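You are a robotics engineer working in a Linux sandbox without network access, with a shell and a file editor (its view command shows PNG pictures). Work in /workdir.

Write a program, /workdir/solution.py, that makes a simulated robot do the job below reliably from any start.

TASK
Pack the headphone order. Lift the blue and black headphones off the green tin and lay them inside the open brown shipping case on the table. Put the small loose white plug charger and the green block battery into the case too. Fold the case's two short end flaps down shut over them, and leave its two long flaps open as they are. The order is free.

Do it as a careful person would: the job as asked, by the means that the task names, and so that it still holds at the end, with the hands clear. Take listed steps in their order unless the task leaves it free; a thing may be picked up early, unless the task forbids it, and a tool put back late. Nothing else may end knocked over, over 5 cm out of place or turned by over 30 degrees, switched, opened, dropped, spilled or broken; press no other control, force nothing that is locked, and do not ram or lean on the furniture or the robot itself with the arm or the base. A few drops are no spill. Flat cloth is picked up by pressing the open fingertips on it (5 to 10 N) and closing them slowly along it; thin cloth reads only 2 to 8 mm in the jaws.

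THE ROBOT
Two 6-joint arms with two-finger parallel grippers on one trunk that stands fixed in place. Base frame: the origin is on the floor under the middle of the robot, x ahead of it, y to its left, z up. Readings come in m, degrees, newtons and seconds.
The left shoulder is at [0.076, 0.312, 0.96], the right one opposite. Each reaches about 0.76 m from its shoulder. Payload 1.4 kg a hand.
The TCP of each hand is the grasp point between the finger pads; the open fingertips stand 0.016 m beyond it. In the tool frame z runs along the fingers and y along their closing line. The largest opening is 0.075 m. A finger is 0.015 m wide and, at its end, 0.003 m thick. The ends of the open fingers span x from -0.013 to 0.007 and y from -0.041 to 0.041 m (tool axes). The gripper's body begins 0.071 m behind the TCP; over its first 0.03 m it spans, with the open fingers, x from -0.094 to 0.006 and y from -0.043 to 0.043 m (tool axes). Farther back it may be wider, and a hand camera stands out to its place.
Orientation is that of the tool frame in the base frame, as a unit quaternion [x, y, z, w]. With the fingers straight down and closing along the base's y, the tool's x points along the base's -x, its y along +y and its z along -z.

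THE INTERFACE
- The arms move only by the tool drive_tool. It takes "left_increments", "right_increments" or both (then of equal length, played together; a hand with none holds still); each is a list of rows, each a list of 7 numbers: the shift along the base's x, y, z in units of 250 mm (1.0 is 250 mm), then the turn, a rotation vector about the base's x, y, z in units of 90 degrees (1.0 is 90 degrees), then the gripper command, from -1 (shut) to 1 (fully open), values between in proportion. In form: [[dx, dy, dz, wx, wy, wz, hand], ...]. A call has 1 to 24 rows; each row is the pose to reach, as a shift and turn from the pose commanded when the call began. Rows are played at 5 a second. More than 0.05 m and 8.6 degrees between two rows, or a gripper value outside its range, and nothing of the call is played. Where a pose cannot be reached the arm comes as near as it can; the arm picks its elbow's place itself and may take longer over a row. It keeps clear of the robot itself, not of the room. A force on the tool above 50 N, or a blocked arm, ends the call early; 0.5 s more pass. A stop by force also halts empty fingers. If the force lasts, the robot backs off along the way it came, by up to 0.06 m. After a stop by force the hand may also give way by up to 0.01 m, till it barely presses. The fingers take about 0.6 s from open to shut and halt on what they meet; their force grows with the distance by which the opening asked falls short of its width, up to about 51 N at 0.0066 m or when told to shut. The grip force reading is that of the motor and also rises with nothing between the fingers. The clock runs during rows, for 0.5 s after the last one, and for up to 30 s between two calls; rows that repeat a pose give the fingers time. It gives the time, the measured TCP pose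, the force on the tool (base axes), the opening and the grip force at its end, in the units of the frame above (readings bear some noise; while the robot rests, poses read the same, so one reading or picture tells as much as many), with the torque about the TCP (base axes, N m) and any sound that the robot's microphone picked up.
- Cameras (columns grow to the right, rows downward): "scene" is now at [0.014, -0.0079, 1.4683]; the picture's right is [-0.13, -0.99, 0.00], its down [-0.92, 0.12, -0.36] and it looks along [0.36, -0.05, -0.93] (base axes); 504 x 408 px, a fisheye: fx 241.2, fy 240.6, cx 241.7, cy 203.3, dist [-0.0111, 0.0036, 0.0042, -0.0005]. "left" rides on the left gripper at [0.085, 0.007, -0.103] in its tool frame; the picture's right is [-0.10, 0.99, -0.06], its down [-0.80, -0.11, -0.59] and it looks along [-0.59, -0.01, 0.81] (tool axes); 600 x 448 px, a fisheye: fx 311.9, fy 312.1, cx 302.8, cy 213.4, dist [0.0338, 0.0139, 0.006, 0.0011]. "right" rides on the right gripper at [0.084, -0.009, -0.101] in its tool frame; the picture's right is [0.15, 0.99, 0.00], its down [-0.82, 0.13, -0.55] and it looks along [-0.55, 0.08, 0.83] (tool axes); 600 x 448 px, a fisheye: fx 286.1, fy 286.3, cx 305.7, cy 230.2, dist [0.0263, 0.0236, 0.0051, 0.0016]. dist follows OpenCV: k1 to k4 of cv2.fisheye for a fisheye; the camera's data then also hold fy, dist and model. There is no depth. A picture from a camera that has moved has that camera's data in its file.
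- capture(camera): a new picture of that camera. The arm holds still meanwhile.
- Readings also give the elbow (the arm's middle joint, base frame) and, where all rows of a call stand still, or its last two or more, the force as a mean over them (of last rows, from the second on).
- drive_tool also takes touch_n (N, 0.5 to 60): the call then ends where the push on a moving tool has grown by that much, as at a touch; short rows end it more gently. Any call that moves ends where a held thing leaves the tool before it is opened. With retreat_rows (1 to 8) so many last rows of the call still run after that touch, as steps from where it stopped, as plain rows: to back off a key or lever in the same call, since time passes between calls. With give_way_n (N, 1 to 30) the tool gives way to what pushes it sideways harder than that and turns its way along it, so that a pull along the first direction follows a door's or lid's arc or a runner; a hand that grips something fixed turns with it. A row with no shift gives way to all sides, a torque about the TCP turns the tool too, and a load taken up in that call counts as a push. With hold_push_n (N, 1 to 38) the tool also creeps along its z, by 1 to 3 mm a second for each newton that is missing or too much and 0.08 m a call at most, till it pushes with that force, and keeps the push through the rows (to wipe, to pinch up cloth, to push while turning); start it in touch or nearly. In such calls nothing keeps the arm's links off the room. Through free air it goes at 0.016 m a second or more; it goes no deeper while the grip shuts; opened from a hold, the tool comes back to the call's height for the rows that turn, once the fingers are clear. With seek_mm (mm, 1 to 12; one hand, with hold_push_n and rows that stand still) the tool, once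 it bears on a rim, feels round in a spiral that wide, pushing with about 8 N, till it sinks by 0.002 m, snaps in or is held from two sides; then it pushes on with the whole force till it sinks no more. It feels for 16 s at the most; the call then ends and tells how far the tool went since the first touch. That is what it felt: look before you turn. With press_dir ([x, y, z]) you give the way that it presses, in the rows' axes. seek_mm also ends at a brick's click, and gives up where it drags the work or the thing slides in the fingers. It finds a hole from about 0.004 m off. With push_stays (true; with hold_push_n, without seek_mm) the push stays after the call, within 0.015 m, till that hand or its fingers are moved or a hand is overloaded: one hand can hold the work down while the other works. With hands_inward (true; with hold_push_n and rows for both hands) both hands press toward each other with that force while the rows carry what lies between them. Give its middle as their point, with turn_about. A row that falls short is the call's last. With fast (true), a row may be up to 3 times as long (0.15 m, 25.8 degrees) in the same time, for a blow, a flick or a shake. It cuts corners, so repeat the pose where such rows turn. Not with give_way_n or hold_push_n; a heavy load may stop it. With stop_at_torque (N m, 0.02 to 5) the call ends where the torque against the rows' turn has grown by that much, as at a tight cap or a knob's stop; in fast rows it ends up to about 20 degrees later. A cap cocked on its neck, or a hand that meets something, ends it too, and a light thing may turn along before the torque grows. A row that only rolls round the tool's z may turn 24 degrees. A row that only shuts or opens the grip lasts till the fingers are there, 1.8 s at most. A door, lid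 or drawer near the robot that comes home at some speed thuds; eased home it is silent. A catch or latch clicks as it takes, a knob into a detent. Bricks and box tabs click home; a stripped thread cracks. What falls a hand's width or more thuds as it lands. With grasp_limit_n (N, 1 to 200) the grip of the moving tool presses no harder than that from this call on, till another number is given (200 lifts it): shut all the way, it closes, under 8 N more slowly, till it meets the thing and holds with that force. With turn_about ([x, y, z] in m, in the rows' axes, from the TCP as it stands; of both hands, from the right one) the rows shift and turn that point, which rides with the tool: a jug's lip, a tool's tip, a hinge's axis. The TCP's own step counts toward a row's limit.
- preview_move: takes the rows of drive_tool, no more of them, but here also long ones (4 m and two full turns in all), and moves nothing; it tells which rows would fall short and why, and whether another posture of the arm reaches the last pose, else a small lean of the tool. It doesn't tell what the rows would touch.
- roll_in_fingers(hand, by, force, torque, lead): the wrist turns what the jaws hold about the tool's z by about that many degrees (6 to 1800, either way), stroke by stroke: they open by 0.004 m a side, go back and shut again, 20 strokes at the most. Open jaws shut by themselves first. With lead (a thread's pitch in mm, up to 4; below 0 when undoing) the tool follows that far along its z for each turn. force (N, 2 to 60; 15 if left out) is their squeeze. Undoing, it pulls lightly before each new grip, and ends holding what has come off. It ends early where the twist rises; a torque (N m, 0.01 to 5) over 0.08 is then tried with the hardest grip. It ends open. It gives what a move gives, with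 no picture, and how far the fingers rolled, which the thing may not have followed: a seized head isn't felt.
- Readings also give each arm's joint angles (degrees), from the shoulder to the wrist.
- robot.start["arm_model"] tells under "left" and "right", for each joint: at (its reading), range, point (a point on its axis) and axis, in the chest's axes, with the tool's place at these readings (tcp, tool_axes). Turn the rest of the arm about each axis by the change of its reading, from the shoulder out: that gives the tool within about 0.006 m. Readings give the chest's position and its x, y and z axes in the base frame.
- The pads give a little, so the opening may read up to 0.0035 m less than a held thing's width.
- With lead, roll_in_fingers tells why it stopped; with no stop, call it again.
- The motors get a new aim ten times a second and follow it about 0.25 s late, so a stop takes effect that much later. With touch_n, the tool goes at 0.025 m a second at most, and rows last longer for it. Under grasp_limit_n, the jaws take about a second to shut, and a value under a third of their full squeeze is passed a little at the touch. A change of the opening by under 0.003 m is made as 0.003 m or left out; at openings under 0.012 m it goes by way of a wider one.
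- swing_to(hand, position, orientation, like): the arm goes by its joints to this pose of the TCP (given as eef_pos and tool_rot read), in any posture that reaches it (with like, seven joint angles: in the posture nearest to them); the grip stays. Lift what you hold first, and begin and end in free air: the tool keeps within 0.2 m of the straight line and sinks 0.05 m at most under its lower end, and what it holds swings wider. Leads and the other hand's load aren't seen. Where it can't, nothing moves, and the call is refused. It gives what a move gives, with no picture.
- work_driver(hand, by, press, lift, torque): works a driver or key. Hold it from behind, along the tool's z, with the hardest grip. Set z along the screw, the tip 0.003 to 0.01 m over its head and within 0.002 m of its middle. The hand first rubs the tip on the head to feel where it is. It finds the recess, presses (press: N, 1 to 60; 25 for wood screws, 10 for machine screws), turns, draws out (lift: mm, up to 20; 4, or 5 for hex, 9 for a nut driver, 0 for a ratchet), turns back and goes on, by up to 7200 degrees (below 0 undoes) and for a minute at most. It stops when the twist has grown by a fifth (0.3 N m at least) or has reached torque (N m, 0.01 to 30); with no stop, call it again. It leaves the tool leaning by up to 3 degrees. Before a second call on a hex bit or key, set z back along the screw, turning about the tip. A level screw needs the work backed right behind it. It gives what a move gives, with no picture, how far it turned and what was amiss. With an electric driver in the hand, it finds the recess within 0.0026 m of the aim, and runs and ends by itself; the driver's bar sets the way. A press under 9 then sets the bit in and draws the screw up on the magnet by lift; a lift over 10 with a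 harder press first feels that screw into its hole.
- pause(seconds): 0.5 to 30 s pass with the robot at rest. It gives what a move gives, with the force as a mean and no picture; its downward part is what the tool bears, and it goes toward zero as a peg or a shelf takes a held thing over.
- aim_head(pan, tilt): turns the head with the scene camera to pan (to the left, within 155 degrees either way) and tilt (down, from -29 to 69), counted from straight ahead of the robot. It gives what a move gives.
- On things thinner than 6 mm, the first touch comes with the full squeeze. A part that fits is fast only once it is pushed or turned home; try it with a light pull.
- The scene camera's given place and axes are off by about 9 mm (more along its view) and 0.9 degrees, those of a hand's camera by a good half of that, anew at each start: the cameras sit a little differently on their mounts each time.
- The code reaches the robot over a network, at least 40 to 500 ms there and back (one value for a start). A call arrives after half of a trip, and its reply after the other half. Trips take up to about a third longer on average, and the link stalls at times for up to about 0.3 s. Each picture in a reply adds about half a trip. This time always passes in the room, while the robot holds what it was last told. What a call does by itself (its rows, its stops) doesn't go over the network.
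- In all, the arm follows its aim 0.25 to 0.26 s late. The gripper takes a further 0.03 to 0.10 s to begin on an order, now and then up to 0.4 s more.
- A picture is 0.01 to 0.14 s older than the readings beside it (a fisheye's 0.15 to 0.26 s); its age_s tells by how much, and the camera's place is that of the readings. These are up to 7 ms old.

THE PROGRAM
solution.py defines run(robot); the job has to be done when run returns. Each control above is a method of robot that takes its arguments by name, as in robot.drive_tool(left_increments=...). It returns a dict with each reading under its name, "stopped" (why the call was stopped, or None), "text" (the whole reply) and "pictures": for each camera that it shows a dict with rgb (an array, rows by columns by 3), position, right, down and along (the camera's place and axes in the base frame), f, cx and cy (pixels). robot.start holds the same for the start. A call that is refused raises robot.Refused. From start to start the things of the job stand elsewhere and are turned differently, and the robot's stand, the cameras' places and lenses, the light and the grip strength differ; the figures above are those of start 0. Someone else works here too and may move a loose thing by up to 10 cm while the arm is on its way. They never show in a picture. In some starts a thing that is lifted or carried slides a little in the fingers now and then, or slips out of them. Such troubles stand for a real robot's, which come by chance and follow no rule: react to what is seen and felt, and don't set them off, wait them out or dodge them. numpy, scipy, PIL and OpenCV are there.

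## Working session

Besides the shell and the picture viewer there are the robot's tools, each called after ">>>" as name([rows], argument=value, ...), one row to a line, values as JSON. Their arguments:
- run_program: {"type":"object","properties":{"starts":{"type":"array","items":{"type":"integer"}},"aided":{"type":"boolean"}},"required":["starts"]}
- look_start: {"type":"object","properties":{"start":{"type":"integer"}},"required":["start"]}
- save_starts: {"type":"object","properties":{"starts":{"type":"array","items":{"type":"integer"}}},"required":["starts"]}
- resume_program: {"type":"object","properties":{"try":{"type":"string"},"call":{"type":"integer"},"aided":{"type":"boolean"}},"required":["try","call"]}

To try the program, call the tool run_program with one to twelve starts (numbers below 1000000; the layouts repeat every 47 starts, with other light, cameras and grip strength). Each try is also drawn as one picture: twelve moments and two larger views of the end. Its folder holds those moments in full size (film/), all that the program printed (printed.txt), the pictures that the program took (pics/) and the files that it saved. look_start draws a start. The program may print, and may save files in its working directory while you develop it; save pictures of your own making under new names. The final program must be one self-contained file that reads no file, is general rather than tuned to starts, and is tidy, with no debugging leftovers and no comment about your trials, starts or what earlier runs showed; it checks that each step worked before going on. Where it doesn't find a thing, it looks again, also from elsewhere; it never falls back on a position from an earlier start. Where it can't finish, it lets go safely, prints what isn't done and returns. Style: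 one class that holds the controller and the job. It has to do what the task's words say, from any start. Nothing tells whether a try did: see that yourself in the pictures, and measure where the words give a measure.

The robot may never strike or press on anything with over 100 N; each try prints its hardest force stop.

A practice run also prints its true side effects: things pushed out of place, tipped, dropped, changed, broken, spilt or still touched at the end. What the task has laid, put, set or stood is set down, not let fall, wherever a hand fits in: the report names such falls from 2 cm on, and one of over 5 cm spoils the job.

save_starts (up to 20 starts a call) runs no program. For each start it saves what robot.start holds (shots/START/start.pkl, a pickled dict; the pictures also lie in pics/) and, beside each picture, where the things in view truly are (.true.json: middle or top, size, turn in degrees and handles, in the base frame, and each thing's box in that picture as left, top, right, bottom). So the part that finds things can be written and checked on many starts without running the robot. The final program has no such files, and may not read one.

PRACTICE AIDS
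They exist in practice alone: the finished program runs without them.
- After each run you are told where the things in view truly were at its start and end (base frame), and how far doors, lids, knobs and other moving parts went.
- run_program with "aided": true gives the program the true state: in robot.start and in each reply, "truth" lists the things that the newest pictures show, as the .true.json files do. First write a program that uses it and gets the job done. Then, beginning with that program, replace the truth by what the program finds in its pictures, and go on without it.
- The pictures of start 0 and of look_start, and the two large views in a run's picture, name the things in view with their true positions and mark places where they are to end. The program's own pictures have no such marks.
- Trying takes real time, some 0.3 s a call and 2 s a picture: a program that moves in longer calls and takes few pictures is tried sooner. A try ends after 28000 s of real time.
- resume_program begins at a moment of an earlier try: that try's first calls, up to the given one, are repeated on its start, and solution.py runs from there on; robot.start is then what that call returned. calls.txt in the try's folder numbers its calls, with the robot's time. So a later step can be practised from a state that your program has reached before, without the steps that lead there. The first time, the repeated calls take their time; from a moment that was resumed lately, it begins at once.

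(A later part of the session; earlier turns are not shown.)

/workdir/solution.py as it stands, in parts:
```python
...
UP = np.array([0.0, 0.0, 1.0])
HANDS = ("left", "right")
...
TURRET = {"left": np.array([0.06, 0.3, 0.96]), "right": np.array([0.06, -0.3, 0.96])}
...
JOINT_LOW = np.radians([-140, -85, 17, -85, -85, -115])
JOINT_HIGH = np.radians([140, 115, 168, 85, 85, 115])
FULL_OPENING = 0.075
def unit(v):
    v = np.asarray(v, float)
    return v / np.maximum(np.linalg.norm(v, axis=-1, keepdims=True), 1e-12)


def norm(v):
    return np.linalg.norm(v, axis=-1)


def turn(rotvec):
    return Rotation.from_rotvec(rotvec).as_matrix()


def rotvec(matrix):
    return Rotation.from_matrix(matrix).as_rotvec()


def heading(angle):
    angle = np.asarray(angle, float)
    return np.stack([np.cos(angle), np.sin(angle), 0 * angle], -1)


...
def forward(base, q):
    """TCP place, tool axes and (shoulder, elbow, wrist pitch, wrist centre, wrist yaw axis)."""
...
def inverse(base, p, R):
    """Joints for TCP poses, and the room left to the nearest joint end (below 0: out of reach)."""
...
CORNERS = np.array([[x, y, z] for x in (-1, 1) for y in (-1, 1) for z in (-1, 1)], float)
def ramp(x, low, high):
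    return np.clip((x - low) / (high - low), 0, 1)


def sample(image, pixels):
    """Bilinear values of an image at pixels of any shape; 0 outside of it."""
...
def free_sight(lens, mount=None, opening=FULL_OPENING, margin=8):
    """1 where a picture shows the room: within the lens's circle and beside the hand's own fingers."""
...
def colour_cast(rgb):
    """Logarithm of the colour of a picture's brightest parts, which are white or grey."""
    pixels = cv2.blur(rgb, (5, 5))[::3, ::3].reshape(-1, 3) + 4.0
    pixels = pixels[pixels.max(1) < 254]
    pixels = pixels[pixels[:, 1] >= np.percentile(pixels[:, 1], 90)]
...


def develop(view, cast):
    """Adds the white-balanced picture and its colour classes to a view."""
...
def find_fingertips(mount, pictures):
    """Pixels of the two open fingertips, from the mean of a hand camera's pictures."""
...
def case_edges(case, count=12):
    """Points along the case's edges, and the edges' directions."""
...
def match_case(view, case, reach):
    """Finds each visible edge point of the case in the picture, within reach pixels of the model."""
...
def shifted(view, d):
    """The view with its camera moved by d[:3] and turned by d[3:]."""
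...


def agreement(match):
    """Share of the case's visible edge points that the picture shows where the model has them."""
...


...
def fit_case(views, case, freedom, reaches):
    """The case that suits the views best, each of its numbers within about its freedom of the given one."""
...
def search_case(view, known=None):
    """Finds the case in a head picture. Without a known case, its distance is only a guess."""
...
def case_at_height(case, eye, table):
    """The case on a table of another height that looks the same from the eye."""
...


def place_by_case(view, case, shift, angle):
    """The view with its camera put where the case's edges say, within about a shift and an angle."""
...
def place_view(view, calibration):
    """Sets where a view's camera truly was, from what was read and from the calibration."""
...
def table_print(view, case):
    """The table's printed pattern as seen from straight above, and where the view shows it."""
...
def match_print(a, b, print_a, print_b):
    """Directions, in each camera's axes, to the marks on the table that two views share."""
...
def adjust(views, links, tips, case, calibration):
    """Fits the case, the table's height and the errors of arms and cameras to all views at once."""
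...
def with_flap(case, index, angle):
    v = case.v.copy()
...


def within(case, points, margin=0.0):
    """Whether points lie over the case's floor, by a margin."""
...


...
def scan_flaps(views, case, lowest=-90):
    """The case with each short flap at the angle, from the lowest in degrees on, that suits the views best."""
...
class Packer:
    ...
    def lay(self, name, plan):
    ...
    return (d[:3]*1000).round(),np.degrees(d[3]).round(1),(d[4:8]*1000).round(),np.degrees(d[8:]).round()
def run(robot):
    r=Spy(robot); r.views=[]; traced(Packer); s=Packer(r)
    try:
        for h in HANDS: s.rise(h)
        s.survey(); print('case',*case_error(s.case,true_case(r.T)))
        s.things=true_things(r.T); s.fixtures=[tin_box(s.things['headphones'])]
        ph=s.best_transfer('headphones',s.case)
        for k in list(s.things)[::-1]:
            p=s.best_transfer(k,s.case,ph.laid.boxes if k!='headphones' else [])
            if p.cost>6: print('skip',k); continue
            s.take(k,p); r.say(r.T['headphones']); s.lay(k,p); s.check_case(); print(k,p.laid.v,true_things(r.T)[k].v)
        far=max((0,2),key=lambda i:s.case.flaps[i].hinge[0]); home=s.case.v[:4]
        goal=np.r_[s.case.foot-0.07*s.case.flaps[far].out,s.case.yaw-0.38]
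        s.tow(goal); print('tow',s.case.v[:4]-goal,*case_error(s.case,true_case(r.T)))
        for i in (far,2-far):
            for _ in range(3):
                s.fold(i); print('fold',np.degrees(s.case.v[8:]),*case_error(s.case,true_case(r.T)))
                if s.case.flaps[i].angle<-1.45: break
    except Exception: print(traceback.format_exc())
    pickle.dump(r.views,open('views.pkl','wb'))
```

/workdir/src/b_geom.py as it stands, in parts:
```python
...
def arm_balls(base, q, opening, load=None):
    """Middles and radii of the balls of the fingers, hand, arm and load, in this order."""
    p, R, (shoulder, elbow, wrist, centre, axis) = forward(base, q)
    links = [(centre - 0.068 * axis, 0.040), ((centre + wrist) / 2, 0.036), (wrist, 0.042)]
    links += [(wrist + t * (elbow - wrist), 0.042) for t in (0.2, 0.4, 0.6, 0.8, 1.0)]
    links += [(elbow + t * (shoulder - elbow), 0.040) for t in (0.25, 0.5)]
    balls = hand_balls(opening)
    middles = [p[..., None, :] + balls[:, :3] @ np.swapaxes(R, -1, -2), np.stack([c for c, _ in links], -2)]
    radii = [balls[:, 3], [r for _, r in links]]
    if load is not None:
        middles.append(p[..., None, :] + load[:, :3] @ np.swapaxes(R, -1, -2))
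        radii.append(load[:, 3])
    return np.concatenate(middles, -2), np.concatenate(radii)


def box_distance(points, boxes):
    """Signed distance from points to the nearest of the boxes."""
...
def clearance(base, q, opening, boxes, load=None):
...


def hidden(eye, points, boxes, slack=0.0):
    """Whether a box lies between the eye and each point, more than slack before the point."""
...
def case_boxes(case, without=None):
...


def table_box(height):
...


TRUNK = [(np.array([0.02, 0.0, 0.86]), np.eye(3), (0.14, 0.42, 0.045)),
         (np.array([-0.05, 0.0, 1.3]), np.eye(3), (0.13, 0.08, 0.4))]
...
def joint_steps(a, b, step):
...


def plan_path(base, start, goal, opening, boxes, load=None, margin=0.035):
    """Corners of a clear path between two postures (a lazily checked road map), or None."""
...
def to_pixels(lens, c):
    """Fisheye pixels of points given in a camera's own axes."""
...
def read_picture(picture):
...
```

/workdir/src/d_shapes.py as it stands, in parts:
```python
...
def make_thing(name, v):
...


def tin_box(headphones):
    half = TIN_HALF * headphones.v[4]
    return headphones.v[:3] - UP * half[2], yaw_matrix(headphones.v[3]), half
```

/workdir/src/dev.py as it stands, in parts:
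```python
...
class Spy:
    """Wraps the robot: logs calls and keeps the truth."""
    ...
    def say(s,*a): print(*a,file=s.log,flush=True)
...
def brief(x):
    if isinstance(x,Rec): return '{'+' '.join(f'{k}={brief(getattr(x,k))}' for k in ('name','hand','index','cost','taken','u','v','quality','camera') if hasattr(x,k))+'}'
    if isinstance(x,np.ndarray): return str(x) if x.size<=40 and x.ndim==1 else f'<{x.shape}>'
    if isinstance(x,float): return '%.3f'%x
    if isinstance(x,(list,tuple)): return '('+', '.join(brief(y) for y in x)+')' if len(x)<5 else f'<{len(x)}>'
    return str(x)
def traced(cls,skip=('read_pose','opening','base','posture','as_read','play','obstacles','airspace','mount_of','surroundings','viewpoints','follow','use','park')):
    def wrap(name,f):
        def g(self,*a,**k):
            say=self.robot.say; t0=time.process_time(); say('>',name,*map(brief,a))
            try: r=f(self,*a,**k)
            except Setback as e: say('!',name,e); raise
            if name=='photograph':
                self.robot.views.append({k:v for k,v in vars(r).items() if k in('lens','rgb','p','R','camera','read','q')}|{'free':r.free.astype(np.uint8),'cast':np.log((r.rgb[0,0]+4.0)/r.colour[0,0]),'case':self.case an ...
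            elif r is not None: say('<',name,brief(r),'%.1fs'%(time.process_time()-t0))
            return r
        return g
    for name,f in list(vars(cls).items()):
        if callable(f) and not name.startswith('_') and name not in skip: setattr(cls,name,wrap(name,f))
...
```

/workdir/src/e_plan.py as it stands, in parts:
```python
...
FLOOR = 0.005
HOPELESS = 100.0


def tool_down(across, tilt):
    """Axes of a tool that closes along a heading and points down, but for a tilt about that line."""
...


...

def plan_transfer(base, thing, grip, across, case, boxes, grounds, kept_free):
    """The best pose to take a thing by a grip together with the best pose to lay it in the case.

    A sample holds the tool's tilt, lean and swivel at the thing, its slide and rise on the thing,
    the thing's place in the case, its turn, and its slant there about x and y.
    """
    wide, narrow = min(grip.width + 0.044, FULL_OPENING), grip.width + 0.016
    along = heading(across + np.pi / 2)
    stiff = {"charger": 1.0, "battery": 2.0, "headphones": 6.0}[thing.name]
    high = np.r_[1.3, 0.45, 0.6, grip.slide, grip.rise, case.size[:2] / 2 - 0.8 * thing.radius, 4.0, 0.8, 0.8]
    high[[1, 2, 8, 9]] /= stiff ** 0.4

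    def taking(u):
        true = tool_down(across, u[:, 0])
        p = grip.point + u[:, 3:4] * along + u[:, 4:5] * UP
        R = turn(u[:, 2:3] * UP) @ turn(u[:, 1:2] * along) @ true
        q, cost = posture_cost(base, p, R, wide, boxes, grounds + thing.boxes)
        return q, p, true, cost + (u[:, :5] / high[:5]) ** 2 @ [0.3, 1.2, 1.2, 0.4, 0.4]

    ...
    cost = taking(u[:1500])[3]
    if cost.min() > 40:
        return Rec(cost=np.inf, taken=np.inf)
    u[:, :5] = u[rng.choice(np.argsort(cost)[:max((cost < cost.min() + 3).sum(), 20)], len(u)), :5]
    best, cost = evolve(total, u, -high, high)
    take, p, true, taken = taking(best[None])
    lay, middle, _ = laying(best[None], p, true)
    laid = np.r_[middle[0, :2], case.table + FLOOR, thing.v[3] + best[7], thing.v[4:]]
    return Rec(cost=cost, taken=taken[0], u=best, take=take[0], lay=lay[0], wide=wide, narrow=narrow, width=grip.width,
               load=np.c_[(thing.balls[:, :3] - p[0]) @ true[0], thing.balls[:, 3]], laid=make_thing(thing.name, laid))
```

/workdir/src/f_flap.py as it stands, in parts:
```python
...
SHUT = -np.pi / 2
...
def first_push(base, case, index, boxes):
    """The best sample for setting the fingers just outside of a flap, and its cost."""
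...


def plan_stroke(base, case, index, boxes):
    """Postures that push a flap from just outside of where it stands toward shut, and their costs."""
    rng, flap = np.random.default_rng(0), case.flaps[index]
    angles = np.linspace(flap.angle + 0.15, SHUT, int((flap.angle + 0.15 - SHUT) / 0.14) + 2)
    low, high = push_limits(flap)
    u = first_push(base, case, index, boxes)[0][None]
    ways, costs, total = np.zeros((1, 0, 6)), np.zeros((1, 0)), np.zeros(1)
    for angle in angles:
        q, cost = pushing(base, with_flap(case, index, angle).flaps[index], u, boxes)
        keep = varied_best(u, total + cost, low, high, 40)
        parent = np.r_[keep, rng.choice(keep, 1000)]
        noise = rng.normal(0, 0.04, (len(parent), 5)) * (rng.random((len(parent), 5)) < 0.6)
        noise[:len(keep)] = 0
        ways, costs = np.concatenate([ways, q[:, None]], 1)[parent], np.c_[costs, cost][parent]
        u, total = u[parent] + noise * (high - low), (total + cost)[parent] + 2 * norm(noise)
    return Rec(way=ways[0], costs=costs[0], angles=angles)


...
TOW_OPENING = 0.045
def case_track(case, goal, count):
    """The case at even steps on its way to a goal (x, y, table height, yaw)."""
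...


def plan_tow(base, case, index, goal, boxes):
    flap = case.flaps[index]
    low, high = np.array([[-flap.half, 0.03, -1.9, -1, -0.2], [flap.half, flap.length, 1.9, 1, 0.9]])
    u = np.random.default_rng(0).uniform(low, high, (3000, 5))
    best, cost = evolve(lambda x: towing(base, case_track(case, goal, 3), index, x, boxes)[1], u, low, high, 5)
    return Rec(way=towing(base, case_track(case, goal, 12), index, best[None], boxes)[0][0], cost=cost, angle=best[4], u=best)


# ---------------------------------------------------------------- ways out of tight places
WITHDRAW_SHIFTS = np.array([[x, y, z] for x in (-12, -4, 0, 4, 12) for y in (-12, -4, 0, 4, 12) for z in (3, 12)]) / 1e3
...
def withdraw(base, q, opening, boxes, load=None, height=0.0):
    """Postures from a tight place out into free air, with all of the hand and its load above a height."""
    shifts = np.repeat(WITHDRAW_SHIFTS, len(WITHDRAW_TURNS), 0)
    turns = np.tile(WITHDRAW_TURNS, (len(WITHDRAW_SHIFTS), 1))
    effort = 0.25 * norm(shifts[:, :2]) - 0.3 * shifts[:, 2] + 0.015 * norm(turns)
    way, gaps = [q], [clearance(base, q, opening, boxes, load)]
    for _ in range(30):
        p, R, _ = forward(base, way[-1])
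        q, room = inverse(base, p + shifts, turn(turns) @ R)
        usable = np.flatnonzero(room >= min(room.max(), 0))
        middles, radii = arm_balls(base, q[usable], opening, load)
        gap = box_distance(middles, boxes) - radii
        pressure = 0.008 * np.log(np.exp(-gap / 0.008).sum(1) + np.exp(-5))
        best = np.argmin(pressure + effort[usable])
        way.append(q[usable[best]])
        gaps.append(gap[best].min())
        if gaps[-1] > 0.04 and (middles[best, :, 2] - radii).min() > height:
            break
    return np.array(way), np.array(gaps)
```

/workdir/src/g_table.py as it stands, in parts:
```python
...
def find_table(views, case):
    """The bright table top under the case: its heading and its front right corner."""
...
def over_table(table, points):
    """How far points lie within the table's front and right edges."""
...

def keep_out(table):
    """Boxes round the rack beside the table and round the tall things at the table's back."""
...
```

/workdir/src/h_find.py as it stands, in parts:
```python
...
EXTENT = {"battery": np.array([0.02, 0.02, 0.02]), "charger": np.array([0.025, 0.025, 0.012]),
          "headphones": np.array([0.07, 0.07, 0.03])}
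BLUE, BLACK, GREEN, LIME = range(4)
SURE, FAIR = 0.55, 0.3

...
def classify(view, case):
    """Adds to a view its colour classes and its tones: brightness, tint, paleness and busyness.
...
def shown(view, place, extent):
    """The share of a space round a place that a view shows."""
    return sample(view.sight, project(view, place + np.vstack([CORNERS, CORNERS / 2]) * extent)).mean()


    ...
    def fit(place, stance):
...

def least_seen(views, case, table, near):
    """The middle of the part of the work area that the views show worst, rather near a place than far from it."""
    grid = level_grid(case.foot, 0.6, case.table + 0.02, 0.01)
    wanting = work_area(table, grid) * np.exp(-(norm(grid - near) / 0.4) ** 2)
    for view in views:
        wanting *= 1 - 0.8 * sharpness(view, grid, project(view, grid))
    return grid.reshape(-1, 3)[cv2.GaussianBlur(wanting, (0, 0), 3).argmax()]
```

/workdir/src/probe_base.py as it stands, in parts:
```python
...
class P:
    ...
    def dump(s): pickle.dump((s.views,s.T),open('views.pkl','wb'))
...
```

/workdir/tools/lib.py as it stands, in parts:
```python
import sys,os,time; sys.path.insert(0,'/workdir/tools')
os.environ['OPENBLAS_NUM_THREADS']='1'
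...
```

```bash
cd /workdir && python - <<'E'
import re
def sub(f,a,b):
    s=open(f).read(); assert s.count(a)==1,(f,a,s.count(a)); open(f,'w').write(s.replace(a,b))
sub('src/b_geom.py',"    links += [(elbow + t * (shoulder - elbow), 0.040) for t in (0.25, 0.5)]\n","    links.append((elbow + 0.25 * (shoulder - elbow), 0.040))\n")
sub('src/d_shapes.py',"def tin_box(headphones):",'''def carried(thing, case, moved):
    """A thing as it lies after the case has been moved."""
    if not within(case, thing.middle):
        return thing
    foot = moved.foot + moved.axes @ case.axes.T @ (thing.v[:3] - case.foot)
    return make_thing(thing.name, np.r_[foot, thing.v[3] + moved.yaw - case.yaw, thing.v[4:]])


def tin_box(headphones):''')
# transfer planning for a thing that is already held
sub('src/e_plan.py',"def plan_transfer(base, thing, grip, across, case, boxes, grounds, kept_free):","def plan_transfer(base, thing, grip, across, case, boxes, grounds, kept_free, hold=None):")
sub('src/e_plan.py','''    the thing's place in the case, its turn, and its slant there about x and y.
''','''    the thing's place in the case, its turn, and its slant there about x and y.
    Of a thing that is already in the hand, the first five are given as hold.
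''')
sub('src/e_plan.py','''        true = tool_down(across, u[:, 0])
''','''        u = u[:, :5] if hold is None else np.tile(hold, (len(u), 1))
        true = tool_down(across, u[:, 0])
''')
sub('src/e_plan.py',"        return q, p, true, cost + (u[:, :5] / high[:5]) ** 2 @ [0.3, 1.2, 1.2, 0.4, 0.4]","        return q, p, true, (hold is None) * (cost + (u / high[:5]) ** 2 @ [0.3, 1.2, 1.2, 0.4, 0.4])")
s=open('src/e_plan.py').read()
s=s[:s.index("    return Rec(cost=cost, taken=taken[0]")]+'''    load = np.c_[(thing.balls[:, :3] - p[0]) @ true[0], thing.balls[:, 3]]
    return Rec(cost=cost, taken=taken[0], u=best, thing=thing, grip=grip, across=across, hold=best[:5] if hold is None else hold,
               take=take[0], lay=lay[0], wide=wide, load=load, laid=make_thing(thing.name, laid))
'''
s=s.replace("grip.width + 0.016\n","grip.width + RELEASE\n").replace("HOPELESS = 100.0\n","RELEASE = 0.016\nHOPELESS = 100.0\n")
open('src/e_plan.py','w').write(s)
s=open('src/f_flap.py').read()
a=s.index("    way, gaps = [q], [clearance")
s=s[:a]+'''    way, start = [q], forward(base, q)[0]
    for _ in range(30):
        p, R, _ = forward(base, way[-1])
        q, room = inverse(base, p + shifts, turn(turns) @ R)
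        usable = np.flatnonzero(room >= min(room.max(), 0))
        middles, radii = arm_balls(base, q[usable], opening, load)
        gap = box_distance(middles, boxes) - radii
        pressure = 0.008 * np.log(np.exp(-gap / 0.008).sum(1) + np.exp(-5))
        best = np.argmin(pressure + effort[usable])
        way.append(q[usable[best]])
        if gap[best].min() > 0.04 and (middles[best, :, 2] - radii).min() > height and norm(p - start) > 0.05:
            break
    return np.array(way)
'''
s=s.replace('''# ---------------------------------------------------------------- ways out of tight places''','''def tow_goals(case, home, table, boxes, count=18):
    """Well spread places that the case can be slid to, touching nothing and no farther back than at home."""
    def depth(goal):
        return (case_edges(case_track(case, goal, 2)[1], 2)[0].reshape(4, 7, 2, 3)[:, 4] @ table.axes[:, 0]).max()

    def gap(goal):
        return box_distance(np.vstack([case_edges(c)[0] for c in case_track(case, goal, 4)]), boxes).min()

    moves = np.random.default_rng(0).uniform([-0.16, -0.14, 0, -0.5], [0.0, 0.14, 0, 0.5], (600, 4))
    goals = home + np.c_[moves[:, :3] @ table.axes.T * np.linspace(0.3, 1, len(moves))[:, None], moves[:, 3]]
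    deepest, least_gap = depth(home) + 0.012, min(gap(case.v[:4]) - 0.003, 0.025)
    goals = [goal for goal in goals[over_table(table, goals[:, :3]) > 0.085] if depth(goal) < deepest and gap(goal) > least_gap]
    chosen = [case.v[:4]]
    for _ in range(min(count, len(goals))):
        chosen.append(max(goals, key=lambda goal: norm((goal - chosen) * [1, 1, 0, 0.15]).min()))
    return chosen[1:]


# ---------------------------------------------------------------- ways out of tight places''')
s=s.replace("    angles = np.linspace(flap.angle + 0.15, SHUT, int((flap.angle + 0.15 - SHUT) / 0.14) + 2)","    angles = np.linspace(flap.angle + 0.15, SHUT - 0.1, int((flap.angle - SHUT) / 0.14) + 4)")
open('src/f_flap.py','w').write(s)
sub('src/h_find.py','''def least_seen(views, case, table, near):
    """The middle of the part of the work area that the views show worst, rather near a place than far from it."""''','''def least_seen(views, case, table, near, tried):
    """The part of the work area that the views show worst, rather near a place and not among those tried."""''')
sub('src/h_find.py','''    return grid.reshape(-1, 3)[cv2.GaussianBlur(wanting''','''    for place in tried:
        wanting *= ramp(norm((grid - place)[..., :2]), 0.05, 0.15)
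    return grid.reshape(-1, 3)[cv2.GaussianBlur(wanting''')
E
cat > src/k_control.py <<'E'


# ---------------------------------------------------------------- the robot and the job
PARK = {"left": np.radians([75, -35, 85, 82, 0, 0]), "right": np.radians([-75, -35, 85, 82, 0, 0])}
FAST, STEADY, SLOW = 0.04, 0.022, 0.009
GRIP_FORCE = {"battery": 30, "charger": 30, "headphones": 45}


class Setback(Exception):
    """A step did not go as planned."""


class Packer:
    def __init__(self, robot):
        self.robot, self.state = robot, robot.start
        self.rng = np.random.default_rng(0)
        self.aim = {hand: self.read_pose(hand) for hand in HANDS}
        self.trim = {hand: np.zeros(3) for hand in HANDS}
        self.grip = dict.fromkeys(HANDS, FULL_OPENING)
        self.calibration = {"scene": np.zeros(6), "left": np.zeros(15), "right": np.zeros(15)}
        self.casts = {camera: [colour_cast(p["rgb"])] for camera, p in robot.start["pictures"].items()}
        self.mounts = {hand: self.mount_of(hand, read_picture(robot.start["pictures"][hand])) for hand in HANDS}
        self.case = self.home = self.table = self.held = None
        self.gaze, self.views, self.things, self.last_places, self.tin, self.doubted = (0, 52), [], {}, {}, [], []

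    # ------------------------------------------------------------ moving
    def read_pose(self, hand):
        return np.array(self.state[hand + "_eef_pos"]), Rotation.from_quat(self.state[hand + "_tool_rot"]).as_matrix()

    def opening(self, hand):
        return self.state[hand + "_opening"]

    def load(self, hand):
        return self.held.load if self.held and self.held.hand == hand else None

    def base(self, hand):
        return TURRET[hand] + self.calibration[hand][6:9]

    def posture(self, hand):
        return inverse(TURRET[hand], *self.read_pose(hand))[0] + self.calibration[hand][:6]

    def as_read(self, hand, postures):
        """The tool poses that the robot reads in these true postures."""
        return forward(TURRET[hand], postures - self.calibration[hand][:6])[:2]

    def play(self, hand, places, axes, **options):
        for first in range(0, len(places), 24):
            p, R = places[first:first + 24], axes[first:first + 24]
            shifts, turns = p - self.aim[hand][0], rotvec(R @ self.aim[hand][1].T)
            rows = np.c_[shifts / 0.25, turns / (np.pi / 2), np.full(len(p), 2 * self.grip[hand] / FULL_OPENING - 1)]
            try:
                self.state = self.robot.drive_tool(**{hand + "_increments": rows.tolist()}, **options)
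            except self.robot.Refused as refusal:
                raise Setback(f"a move of the {hand} arm was refused: {refusal}") from None
            self.aim[hand] = p[-1], R[-1]
            if self.state["stopped"] or norm(self.read_pose(hand)[0] - p[-1]) > 0.035:
                self.aim[hand], self.trim[hand] = self.read_pose(hand), np.zeros(3)
                raise Setback(f"the {hand} arm stopped short: {self.state['stopped']}")

    def follow(self, hand, postures, speed):
        """Moves through postures, by at most speed metres a row."""
        corners = np.vstack([self.posture(hand), postures])
        p, R = self.as_read(hand, np.vstack([joint_steps(a, b, 0.002) for a, b in zip(corners, corners[1:])]))
        turns = norm(rotvec(R[1:] @ np.swapaxes(R[:-1], 1, 2))) / min(5 * speed, 0.115)
        rows = np.r_[0, np.cumsum(np.maximum(norm(np.diff(p, axis=0)) / speed, turns))]
        marks = np.r_[min(0.3, rows[-1]), np.linspace(0, rows[-1], int(rows[-1]) + 2)[1:]]
        chosen = np.minimum(np.searchsorted(rows, marks), len(p) - 1)
        self.play(hand, p[chosen] + self.trim[hand], R[chosen])

    def settle(self, hand, posture):
        """Takes up what the soft joints have left of the way to a posture."""
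        p, R = self.as_read(hand, posture[None])
        for _ in range(2):
            error = p[0] - self.read_pose(hand)[0]
            if norm(error) < 0.0025:
                break
            trim = self.trim[hand] + 0.8 * error
            self.trim[hand] = trim * min(1, 0.018 / norm(trim))
            self.play(hand, p + self.trim[hand], R)

    def set_grip(self, hand, opening, force=30):
        self.grip[hand] = min(opening, FULL_OPENING)
        p, R = self.aim[hand]
        self.play(hand, np.array([p] * 3), np.array([R] * 3), grasp_limit_n=force)

    def obstacles(self, case, without=None):
        """Boxes round the trunk, the rack and the things to be packed, as they lie with the case at some place."""
        things = [carried(thing, self.case, case) for name, thing in self.things.items() if name != without]
        return TRUNK + keep_out(self.table) + [box for thing in things for box in thing.boxes]

    def room(self, over_table):
        return self.obstacles(self.case) + self.tin + case_boxes(self.case) + [table_box(self.case.table + over_table)]

    def travel(self, hand, goal):
        """Moves through free air, high over the table."""
        load = self.load(hand)
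        for margin in (0.035, 0.02) if load is None else (0.06, 0.035, 0.02):
            way = plan_path(self.base(hand), self.posture(hand), goal, self.opening(hand), self.room(0.06), load, margin)
            if way is not None:
                return self.follow(hand, way[1:], FAST if load is None else STEADY)
        raise Setback(f"there is no free way for the {hand} arm")

    def way_out(self, hand, posture):
        inside = within(self.case, forward(self.base(hand), posture)[0])
        height = self.case.rim + 0.03 if inside else self.case.table + 0.10
        return withdraw(self.base(hand), posture, self.opening(hand), self.room(0), self.load(hand), height)

    def back_off(self, hand):
        if clearance(self.base(hand), self.posture(hand), self.opening(hand), self.room(0.06), self.load(hand)) < 0.025:
            self.follow(hand, self.way_out(hand, self.posture(hand)), SLOW)

    def approach(self, hand, posture, distance):
        """Comes to rest at a distance before a posture in a tight place; gives the rest of the way."""
        way = self.way_out(hand, posture)
        places = forward(self.base(hand), way)[0]
        stop = np.argmin(np.abs(norm(places - places[0]) - distance))
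        self.travel(hand, way[-1])
        self.confirm_case()
        self.follow(hand, way[stop:][::-1], SLOW)
        self.settle(hand, way[stop])
        return way[stop::-1]

    def park(self, hand):
        if np.abs(self.posture(hand) - PARK[hand]).max() > 0.2:
            self.back_off(hand)
            self.travel(hand, PARK[hand])

    def use(self, hand, opening):
        """Gets a hand ready in free air, with the other arm out of its way."""
        self.park(HANDS[hand == "left"])
        self.back_off(hand)
        if self.grip[hand] != opening:
            self.set_grip(hand, opening, 15)

    def rise(self, hand):
        """Lifts a hand straight up, tilting it as far as its reach asks for, and parks it."""
        p, R = self.read_pose(hand)
        tilts = turn(np.outer(np.linspace(0, 1.3, 100), heading(self.posture(hand)[0] - np.pi / 2))) @ R
        way = []
        for height in np.arange(p[2] + 0.015, 1.15, 0.015):
            q, room = inverse(TURRET[hand], np.r_[p[:2], height], tilts)
            way.append(q[np.argmax(np.minimum(room, 0))])
        self.follow(hand, way + [PARK[hand]], STEADY)

    # ------------------------------------------------------------ seeing
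    def mount_of(self, hand, view):
        p, R = self.read_pose(hand)
        return Rec(lens=view.lens, p=(view.p - p) @ R, R=R.T @ view.R)

    def photograph(self, camera):
        self.state = self.robot.pause(seconds=0.5)
        view = read_picture(self.robot.capture(camera=camera)["pictures"][camera])
        self.casts[camera].append(colour_cast(view.rgb))
        casts = np.array(self.casts[camera])
        warmth = casts[:, 0] - casts[:, 2]
        develop(view, np.median(casts[warmth < warmth.min() + 0.12], 0))
        view.camera, view.slack = camera, np.zeros(6)
        if camera == "scene":
            view.read, view.free = Rec(p=view.p, R=view.R), free_sight(view.lens)
        else:
            view.read, view.free = self.mounts[camera], self.past_fingers(camera)
            view.q = inverse(TURRET[camera], *self.read_pose(camera))[0]
        return place_view(view, self.calibration)

    def past_fingers(self, hand):
        mount = shifted(self.mounts[hand], self.calibration[hand][9:])
        return free_sight(mount.lens, mount, self.opening(hand), 10)

    def look_at(self, hand, target, distance, extent, past=(), unlike=()):
        """A hand's picture of a space round a target, from about a distance, past some boxes and unlike some views."""
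        self.use(hand, FULL_OPENING)
        base, mount = self.base(hand), self.mounts[hand]
        q = np.radians(self.rng.uniform([-35, -35, 25, -20, -45, -110], [35, 80, 150, 84, 45, 110], (30000, 6)))
        q[:, 0] += np.arctan2(*(target - base)[1::-1])
        p, R, _ = forward(base, q)
        eye, axes = p + R @ mount.p, R @ mount.R
        aimed = (unit(target - eye) * (axes @ unit([0, -0.22, 1]))).sum(1) > np.cos(0.36)
        near = norm((p - base)[:, :2]) < max(norm((target - base)[:2]) + 0.03, 0.4)
        index = np.flatnonzero(aimed & near & (p[:, 1] * np.sign(base[1]) > -0.2))
        index = index[clearance(base, q[index], FULL_OPENING, self.room(0.06)) > 0.04]
        if not len(index):
            raise Setback(f"the {hand} hand's camera cannot be aimed there")
        q, eye, axes, points = q[index], eye[index, None], axes[index], target + SPACE * extent
        seen = sample(self.past_fingers(hand), to_pixels(mount.lens, (points - eye) @ axes)) * ~hidden(eye, points, past)
        ray = target - eye[:, 0]
        cost = 10 * np.abs(norm(ray) - distance) + 2.5 * unit(ray)[:, 2] - 5 * seen.mean(1)
        for view in unlike:
            cost += 1.5 * np.exp(-(norm(unit(ray) - unit(target - view.p)) / 0.35) ** 2)
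        self.travel(hand, q[cost.argmin()])
        return self.photograph(hand)

    def first_sight(self):
        """A head picture that shows the case, and the case in it."""
        for self.gaze in ((0, 52), (20, 45), (-20, 45), (0, 62), (40, 52), (-40, 52)):
            self.state = self.robot.aim_head(pan=self.gaze[0], tilt=self.gaze[1])
            scene = self.photograph("scene")
            case, quality = search_case(scene)
            if quality > 0.6:
                return scene, case
        raise Setback("the case is not to be seen")

    def survey(self):
        """Finds the case and the table, and calibrates the arms and cameras on them."""
        for hand in HANDS:
            self.rise(hand)
        scene, case = self.first_sight()
        self.case = case_at_height(case, scene.p, 0.85)
        self.table, self.home = find_table([scene], self.case), self.case.v[:4]
        scene.match = match_case(scene, case, 3)
        views, tips = [scene], {}
        for hand in HANDS:
            for distance in (0.55, 0.42, 0.35):
                view = self.look_at(hand, self.case.foot + 0.06 * UP, distance, 0.0, unlike=views[-1:])
                pictures = [v.rgb for v in views + [view] if v.camera == hand]
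                tips[hand] = view.read, find_fingertips(view.read, pictures + [self.robot.start["pictures"][hand]["rgb"]])
                cases = [case_at_height(case, scene.p, z) for z in (0.70, 0.76, 0.82)] if len(views) == 1 else [self.case]
                options = [(place_by_case(view, c, 0.03, 0.07), c) for c in cases]
                best, self.case = max(options, key=lambda o: agreement(match_case(*o, 3)) - norm(o[0].p - view.p))
                view.match = match_case(best, self.case, 3)
                views.append(view)
                self.case, self.calibration = adjust(views, [], tips, self.case, self.calibration)
                self.case = scan_flaps(views, self.case, -15)
                self.table = find_table([scene], self.case)
                for seen in views:
                    seen.match = match_case(seen, self.case, 3)
        prints = [table_print(view, self.case) for view in views]
        links = [(a, b, *match_print(a, b, prints[i], prints[k]))
                 for i, a in enumerate(views) for k, b in enumerate(views[:i])]
        for _ in range(2):
            self.case, self.calibration = adjust(views, links, tips, self.case, self.calibration)
        self.table, self.home = find_table(views, self.case), self.case.v[:4]
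        self.views = [classify(view, self.case) for view in views]

    def refit_case(self, scene):
        freedom = [0.05, 0.05, 0, 0.2, 0, 0, 0, 0, 0.2, 0, 0.2, 0]
        fits = [fit_case([scene], self.case, freedom, reaches) for reaches in ((8, 5, 3, 3), (30, 20, 14, 8, 8, 5, 3, 3))]
        return max(fits, key=lambda fit: fit[1])

    def confirm_case(self):
        """Makes sure, past the arm, that nobody has moved the case."""
        scene = self.photograph("scene")
        case, quality = self.refit_case(scene)
        if remoteness(case.v[:4] - self.case.v[:4]) > 0.015 and quality > agreement(match_case(scene, self.case, 3)) + 0.12:
            raise Setback("the case has been moved")

    def check_case(self, touched=False):
        """Brings the case's place and its flaps' angles up to date, with both arms out of the picture."""
        for hand in HANDS:
            self.park(hand)
        scene = self.photograph("scene")
        case, quality = self.refit_case(scene)
        if quality < 0.7:
            case, quality = max((case, quality), search_case(scene, self.case), key=lambda fit: fit[1])
        if quality < 0.45:
            raise Setback("the case is not to be seen")
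        if not touched and remoteness(case.v[:4] - self.case.v[:4]) > 0.015:
            self.home = self.home + case.v[:4] - self.case.v[:4]
        self.move_case(scan_flaps([scene], case))
        self.views = [classify(scene, self.case)]

    def move_case(self, case):
        self.things = {name: carried(thing, self.case, case) for name, thing in self.things.items()}
        self.last_places.update({name: thing.middle for name, thing in self.things.items()})
        self.case = case

    def look_closely(self, name, target):
        """Adds a close picture of a place to the views, from the nearer hand or the one that is already out."""
        hand = min(HANDS, key=lambda h: norm(target - TURRET[h]) + 0.2 * norm(target - self.read_pose(h)[0]))
        unlike = [view for view in self.views[-3:] if norm(view.p - target) < 0.47]
        view = self.look_at(hand, target, 0.22 + 2 * EXTENT[name][0], EXTENT[name] + [0.025, 0.025, 0],
                            case_boxes(self.case), unlike)
        self.views.append(classify(view, self.case))

    def locate(self, name):
        """Looks for a thing, first where it was last, till close pictures show it well enough."""
        tried = []
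        for attempt in range(14):
            thing = find_thing(name, self.views, self.case, self.table)
            if thing.quality > SURE - 0.01 * attempt and thing.close >= 2 - within(self.case, thing.middle):
                self.things[name], self.last_places[name] = thing, thing.middle
                if name == "headphones" and thing.v[2] > self.case.table + 0.03:
                    self.tin = [tin_box(thing)]
                return thing
            if not tried and name in self.last_places and thing.quality < SURE + 0.1:
                tried.append(self.last_places[name])
            elif thing.quality > (FAIR if attempt % 2 else SURE) and (thing.close < 2 or attempt % 4 == 3):
                tried.append(thing.middle)
            else:
                near = self.last_places.get(name, self.case.foot)
                tried.append(least_seen(self.views, self.case, self.table, near, tried))
            self.look_closely(name, tried[-1])
        raise Setback(f"the {name} cannot be found")
E
cat > src/l_job.py <<'E'

    # ------------------------------------------------------------ sliding the case
    def surroundings(self, case):
        return self.obstacles(case) + self.tin + [table_box(case.table + 0.03)]

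    def best_tow(self, goal):
        plans = [Rec(cost=np.inf)]
        for hand in HANDS:
            for index in (0, 2):
                if self.case.flaps[index].angle > -0.5:
                    plans.append(plan_tow(self.base(hand), self.case, index, goal, self.surroundings(self.case)))
                    plans[-1].hand, plans[-1].index = hand, index
        return min(plans, key=lambda plan: plan.cost)

    def tow(self, goal):
        """Takes the case by a short flap and slides it to a goal."""
        plan = self.best_tow(goal)
        if plan.cost > 4:
            raise Setback("no hand can slide the case")
        hand = plan.hand
        self.use(hand, TOW_OPENING)
        self.follow(hand, self.approach(hand, plan.way[0], 0.05), SLOW)
        self.set_grip(hand, 0.0, 25)
        try:
            self.follow(hand, plan.way, SLOW)
            self.settle(hand, plan.way[-1])
            self.move_case(with_flap(case_track(self.case, goal, 2)[1], plan.index, plan.angle))
        finally:
            self.set_grip(hand, TOW_OPENING)
            self.check_case(touched=True)

    def bring_within_reach(self, cost_at):
        """Slides the case to where a step costs clearly less, if there is such a place."""
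        outside = [box for thing in self.things.values() if not within(self.case, thing.middle) for box in thing.boxes]
        goals = tow_goals(self.case, self.home, self.table, outside + self.tin + TRUNK + keep_out(self.table))
        costs = [cost_at(case_track(self.case, goal, 2)[1]) + 6 * remoteness(goal - self.case.v[:4]) for goal in goals]
        present = cost_at(self.case)
        for k in np.argsort(costs)[:4]:
            if costs[k] < present - 0.5 and self.best_tow(goals[k]).cost < 3:
                return self.tow(goals[k])

    def return_case(self):
        for _ in range(3):
            if remoteness(self.home - self.case.v[:4]) < 0.025:
                return
            self.tow(self.home)
        raise Setback("the case is not back in its place")

    # ------------------------------------------------------------ packing
    def transfer(self, hand, thing, grip, across, case, kept_free=(), hold=None):
        boxes, grounds = case_boxes(case) + self.obstacles(case, thing.name), self.tin + [table_box(case.table)]
        kept_free = [box for other in kept_free for box in carried(other, self.case, case).boxes]
        plan = plan_transfer(self.base(hand), thing, grip, across, case, boxes, grounds, kept_free, hold)
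        return Rec(**vars(plan), hand=hand)

    def best_transfer(self, name, case, kept_free=()):
        thing = self.things[name]
        plans = [self.transfer(hand, thing, grip, grip.across + half_turn, case, kept_free)
                 for hand in HANDS if norm(thing.middle - TURRET[hand]) < 0.82
                 for grip in thing.grips for half_turn in (0, np.pi)]
        return min(plans, key=lambda plan: plan.cost, default=Rec(cost=np.inf))

    def room_for_headphones(self, name):
        """The headphones as they are to lie in the case, if they are to go in after this thing."""
        if name == "headphones" or "headphones" not in self.things or self.is_packed("headphones"):
            return []
        plan = self.best_transfer("headphones", self.case)
        return [plan.laid] if plan.cost < HOPELESS else []

    def is_packed(self, name):
        return name in self.things and within(self.case, self.things[name].middle)

    def plan_packing(self, name):
        kept_free = self.room_for_headphones(name)
        plan = self.best_transfer(name, self.case, kept_free)
        if plan.cost > 5:
            self.bring_within_reach(lambda case: self.best_transfer(name, case, kept_free).cost)
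            self.locate(name)
            plan = self.best_transfer(name, self.case, self.room_for_headphones(name))
        if plan.cost > 12:
            raise Setback(f"the {name} cannot be got at")
        return plan

    def last_look(self, hand, thing):
        """How far a thing lies from where it was found, as seen by the hand just over it."""
        view = classify(self.photograph(hand), self.case)
        seen = fit_thing(thing.name, [view], self.case, thing.stance, thing.u, np.array([0.02, 0.02, 1e-4, 0.1, 0.03]))
        shift = (seen.middle - thing.middle) * [1, 1, 0]
        if seen.quality > 0.4 and norm(shift) < 0.017:
            return shift
        if shown(view, thing.middle, EXTENT[thing.name]) < 0.3 or any(norm(thing.middle - p) < 0.01 for p in self.doubted):
            return np.zeros(3)
        self.doubted.append(thing.middle)
        raise Setback(f"the {thing.name} is not seen where it was")

    def take(self, plan):
        hand, name = plan.hand, plan.thing.name
        self.use(hand, plan.wide)
        p, R, _ = forward(self.base(hand), self.approach(hand, plan.take, 0.065))
        way = inverse(self.base(hand), p + self.last_look(hand, plan.thing), R)[0].clip(JOINT_LOW - 0.04, JOINT_HIGH + 0.04)
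        self.follow(hand, way, SLOW)
        self.settle(hand, way[-1])
        self.held, plan.take = plan, way[-1]
        del self.things[name]
        self.set_grip(hand, 0.0, GRIP_FORCE[name])
        self.check_hold()
        self.follow(hand, self.way_out(hand, plan.take), SLOW)

    def holds(self):
        return self.opening(self.held.hand) > 0.008

    def check_hold(self):
        if not self.holds():
            raise Setback(f"the {self.held.thing.name} is not in the fingers")

    def set_down(self, posture, thing):
        """Sets what is held down in a posture, where it then lies as this thing, and lets go."""
        hand = self.held.hand
        self.follow(hand, self.approach(hand, posture, 0.035), SLOW)
        self.check_hold()
        self.set_grip(hand, max(self.opening(hand), self.held.grip.width) + RELEASE)
        self.things[thing.name], self.last_places[thing.name] = thing, thing.middle
        self.held, self.views = None, []
        self.back_off(hand)

    def pack(self, name):
        if self.held:
            held = self.held
            plan = self.transfer(held.hand, held.thing, held.grip, held.across, self.case,
                                 self.room_for_headphones(name), held.hold)
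            if plan.cost < 8:
                held.lay, held.laid = plan.lay, plan.laid
            else:
                self.put_back()
        if not self.held and not within(self.case, self.locate(name).middle):
            self.take(self.plan_packing(name))
        if self.held:
            self.set_down(self.held.lay, self.held.laid)
            if not within(self.case, self.locate(name).middle):
                raise Setback(f"the {name} is not in the case")

    def put_back(self):
        if self.held:
            self.set_down(self.held.take, self.held.thing)

    # ------------------------------------------------------------ folding
    def best_push(self, case, index):
        boxes = self.surroundings(case) + case_boxes(case, index)
        return min((first_push(self.base(hand), case, index, boxes)[1], hand) for hand in HANDS)

    def stroke(self, index):
        """One stroke of the shut fingers, which pushes a flap as far as they can follow it."""
        cost, hand = self.best_push(self.case, index)
        if cost > 1.5:
            self.bring_within_reach(lambda case: self.best_push(case, index)[0])
            cost, hand = self.best_push(self.case, index)
        plan = plan_stroke(self.base(hand), self.case, index, self.surroundings(self.case) + case_boxes(self.case, index))
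        count = np.argmax(np.r_[plan.costs, np.inf] > np.clip(cost + 1, 3, 6))
        if count < 3:
            raise Setback("a flap is out of reach")
        self.use(hand, 0.0)
        self.follow(hand, np.vstack([self.approach(hand, plan.way[0], 0.035), plan.way[1:count]]), SLOW)
        self.case = with_flap(self.case, index, max(plan.angles[count - 1], SHUT))
        self.check_case(touched=True)

    def fold(self, index):
        for strokes in range(5):
            if self.case.flaps[index].angle < SHUT + 0.05 + 0.03 * strokes:
                return
            self.stroke(index)
        raise Setback("a flap does not shut")

    # ------------------------------------------------------------ the job
    def recover(self):
        """Gets the arms clear after a setback, and looks at the case anew."""
        self.state = self.robot.pause(seconds=1.0)
        if self.held:
            self.set_grip(self.held.hand, 0.0, GRIP_FORCE[self.held.thing.name])
            if not self.holds():
                below = self.read_pose(self.held.hand)[0]
                self.last_places[self.held.thing.name], self.held = np.r_[below[:2], self.case.table + 0.02], None
        if self.case:
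            self.views = []
            self.check_case()

    def attempt(self, step, *arguments, tries=5):
        """Whether a step worked within some tries."""
        for k in range(tries):
            try:
                if k:
                    self.recover()
                step(*arguments)
                return True
            except Setback as setback:
                print(f"Setback: {setback}.")
        return False

    def work(self):
        """Does the job; gives what is not done."""
        if not self.attempt(self.survey, tries=2):
            return ["finding the case", "packing", "folding the flaps"]
        for name in GRIP_FORCE:
            self.attempt(self.locate, name, tries=1)
        undone = []
        for name in GRIP_FORCE:
            if not self.attempt(self.pack, name, tries=6):
                undone.append(f"packing the {name}")
                if not self.attempt(self.put_back, tries=2):
                    return undone + [f"setting the {name} down", "all that follows"]
        if undone:
            self.attempt(self.return_case, tries=2)
            return undone + ["folding the flaps"]
        near, far = sorted((0, 2), key=lambda index: norm(self.case.flaps[index].hinge))
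        steps = {"folding the far flap": (self.fold, far), "sliding the case back": (self.return_case,),
                 "folding the near flap": (self.fold, near)}
        return [label for label, step in steps.items() if not self.attempt(*step, tries=3)]

    def run(self):
        undone = self.work()
        if self.case and not all([self.attempt(self.park, hand, tries=2) for hand in HANDS]):
            undone.append("getting the hands clear")
        print("Not done: " + ", ".join(undone) + "." if undone else "The order is packed and the end flaps are shut.")


def run(robot):
    Packer(robot).run()
E
python - <<'E'
def sub(f,a,b):
    s=open(f).read(); assert s.count(a)==1,(f,a,s.count(a)); open(f,'w').write(s.replace(a,b))
import os; os.chdir('/workdir')
sub('src/h_find.py',"place + np.vstack([CORNERS, CORNERS / 2]) * extent","place + SPACE * extent")
sub('src/h_find.py',"BLUE, BLACK, GREEN, LIME = range(4)\n","SPACE = np.vstack([CORNERS, CORNERS / 2])\nBLUE, BLACK, GREEN, LIME = range(4)\n")
sub('src/f_flap.py',"def plan_tow(",'''def remoteness(move):
    """About how far a move (x, y, height, yaw) takes the case's walls."""
    return norm(move * np.array([1, 1, 0, 0.13]))


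def plan_tow(''')
sub('src/f_flap.py',"norm((goal - chosen) * [1, 1, 0, 0.15]).min()","remoteness(goal - chosen).min()")
s=open('src/dev.py').read()
s=s.replace("'surroundings','viewpoints','follow','use','park')","'surroundings','follow','use','park','load','room','past_fingers','transfer','holds','check_hold','is_packed','way_out','back_off','move_case','attempt','refit_case')")
s=s.replace("'v','quality','camera')","'v','quality','stance','close','camera')")
s+='''
def run(robot):
    global find_thing, fit_thing
    r=Spy(robot); r.views=[]; traced(Packer); s=Packer(r); ft=find_thing; fi=fit_thing
    def find_thing(*a):
        t=ft(*a); r.say('  found',brief(t)); return t
    def fit_thing(*a):
        t=fi(*a)
        if a[5][3]<1: r.say('  last look',brief(t))
        return t
    try: s.run()
    except Exception: print(traceback.format_exc())
    r.say('cpu',time.process_time())
    pickle.dump(r.views,open('views.pkl','wb'))
'''
open('src/dev.py','w').write(s)
E
cat > build.sh <<'E'
#!/bin/sh
cd /workdir
if [ "$1" = final ]; then cat src/[a-l]_*.py > solution.py; else cat src/[a-l]_*.py src/dev.py > solution.py; fi
python -c "import ast;ast.parse(open('solution.py').read())" && wc -l solution.py
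E
chmod +x build.sh && ./build.sh && python -m pyflakes solution.py 2>/dev/null | head; df -h /workdir | tail -1; du -sh runs
```

```text
1880 solution.py
/dev/vda        252G  2.0G   80G   3% /
374M	runs
```

>>> run_program(starts=[1,7], aided=true)

```text
start 1: the program ran to its end; ended at 457 s after 202 calls; force stops 0; side effects: none; picture: runs/008_start1/film.png
truly, at the start (base frame, m): headphones middle [0.572, 0.305, 0.906], turned -105.0 degrees; case top [0.562, -0.044, 0.822], turned -105.0 degrees; plug charger middle [0.367, -0.266, 0.83], turned -99.0 degrees; empty shipping case middle [0.562, -0.044, 0.872], turned -105.0 degrees; block battery middle [0.47, -0.359, 0.842], turned 21.0 degrees; empty shipping case right flap middle [0.511, -0.236, 0.962], turned to 54.5 degrees (shut -90.0, open 60.0); empty shipping case left flap middle [0.611, 0.137, 0.975], turned to 37.8 degrees (shut -90.0, open 60.0); biscuit tin lid middle [0.572, 0.305, 0.864], turned -105.0 degrees; biscuit tin middle [0.572, 0.305, 0.842], turned -105.0 degrees; empty shipping case front flap middle [0.405, -0.002, 0.974], turned to 45.0 degrees (shut -90.0, open 60.0); music player minus button middle [0.618, 0.6, 0.832], slid to -0.0 (shut 0.0, open 0.001)
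truly, at the end (base frame, m): headphones middle [0.581, -0.103, 0.858], turned -143.0 degrees; case top [0.563, -0.044, 0.822], turned -105.0 degrees; plug charger middle [0.522, -0.043, 0.836], turned -75.0 degrees; empty shipping case middle [0.563, -0.044, 0.872], turned -105.0 degrees; block battery middle [0.556, 0.046, 0.848], turned 72.0 degrees; empty shipping case right flap middle [0.539, -0.131, 0.927], turned to -90.0 degrees (shut -90.0, open 60.0); empty shipping case left flap middle [0.586, 0.042, 0.927], turned to -90.0 degrees (shut -90.0, open 60.0)
truly, parts that move: empty shipping case right flap turns from -90 (shut) to 60 (open) degrees: 54.5 at the start, -90 to 54.5 on the way, -90 at the end; empty shipping case left flap turns from -90 (shut) to 60 (open) degrees: 37.8 at the start, -90 to 37.9 on the way, -90 at the end; empty shipping case front flap turns from -90 (shut) to 60 (open) degrees: 45 at the start, 45 to 45.1 on the way, 45.1 at the end; music player minus button slides from 0 (shut) to 1 (open) mm: -0 at the start, -0 to -0 on the way, -0 at the end; empty shipping case back flap turns from -90 (shut) to 60 (open) degrees: 45 at the start, 45 to 45.2 on the way, 45.2 at the end; music player play button slides from 0 (shut) to 1 (open) mm: -0 at the start, -0 to -0 on the way, -0 at the end; music player plus button slides from 0 (shut) to 1 (open) mm: -0 at the start, -0 to -0 on the way, -0 at the end
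Setback: the right arm stopped short: stopped in row 12 (right hand): the held thing left the tool; the commanded pose is now the measured one.
Setback: the right arm stopped short: None.
The order is packed and the end flaps are shut.

start 7: the program ran to its end; ended at 507 s after 201 calls; force stops 0; side effects: case was pushed out of place; headphones was let fall 3 cm into its place; picture: runs/008_start7/film.png
truly, at the start (base frame, m): headphones middle [0.752, 0.097, 0.792], turned -124.0 degrees; case top [0.518, -0.049, 0.716], turned 142.0 degrees; plug charger middle [0.382, -0.262, 0.722], turned -5.0 degrees; empty shipping case middle [0.518, -0.049, 0.761], turned 142.0 degrees; block battery middle [0.293, -0.204, 0.733], turned -55.0 degrees; empty shipping case right flap middle [0.386, 0.055, 0.858], turned to 33.5 degrees (shut -90.0, open 60.0); empty shipping case left flap middle [0.662, -0.162, 0.84], turned to 58.9 degrees (shut -90.0, open 60.0); empty shipping case back flap middle [0.426, -0.165, 0.854], turned to 45.1 degrees (shut -90.0, open 60.0); granite tile middle [0.608, -0.387, 0.718], turned -178.0 degrees
truly, at the end (base frame, m): headphones middle [0.48, -0.081, 0.749], turned -116.0 degrees; case top [0.439, -0.068, 0.716], turned 139.0 degrees; plug charger middle [0.418, -0.022, 0.727], turned 123.0 degrees; empty shipping case middle [0.439, -0.068, 0.761], turned 139.0 degrees; block battery middle [0.468, -0.099, 0.738], turned 115.0 degrees; empty shipping case right flap middle [0.314, 0.043, 0.858], turned to 33.0 degrees (shut -90.0, open 60.0); empty shipping case left flap middle [0.577, -0.189, 0.84], turned to 59.0 degrees (shut -90.0, open 60.0)
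truly, parts that move: empty shipping case right flap turns from -90 (shut) to 60 (open) degrees: 33.5 at the start, 32.9 to 33.5 on the way, 33 at the end; empty shipping case left flap turns from -90 (shut) to 60 (open) degrees: 58.9 at the start, 58.9 to 59 on the way, 59 at the end; empty shipping case back flap turns from -90 (shut) to 60 (open) degrees: 45.1 at the start, 45.1 to 45.2 on the way, 45.2 at the end; empty shipping case front flap turns from -90 (shut) to 60 (open) degrees: 45.1 at the start, 45.1 to 45.2 on the way, 45.2 at the end; music player minus button slides from 0 (shut) to 1 (open) mm: -0 at the start, -0 to -0 on the way, -0 at the end; music player plus button slides from 0 (shut) to 1 (open) mm: -0 at the start, -0 to -0 on the way, -0 at the end; music player play button slides from 0 (shut) to 1 (open) mm: -0 at the start, -0 to -0 on the way, -0 at the end; sound meter hold button slides from 0 (shut) to 1 (open) mm: -0 at the start, -0 to -0 on the way, -0 at the end
Setback: the right arm stopped short: None.
Setback: the left arm stopped short: None.
Setback: the right arm stopped short: None.
Setback: the right arm stopped short: None.
Setback: the right arm stopped short: None.
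Setback: the right arm stopped short: None.
Setback: the right arm stopped short: None.
Setback: the right arm stopped short: None.
Setback: the right arm stopped short: None.
Setback: the right arm stopped short: None.
Setback: the right arm stopped short: None.
Setback: the right arm stopped short: None.
Not done: folding the far flap, sliding the case back, folding the near flap, getting the hands clear.
```

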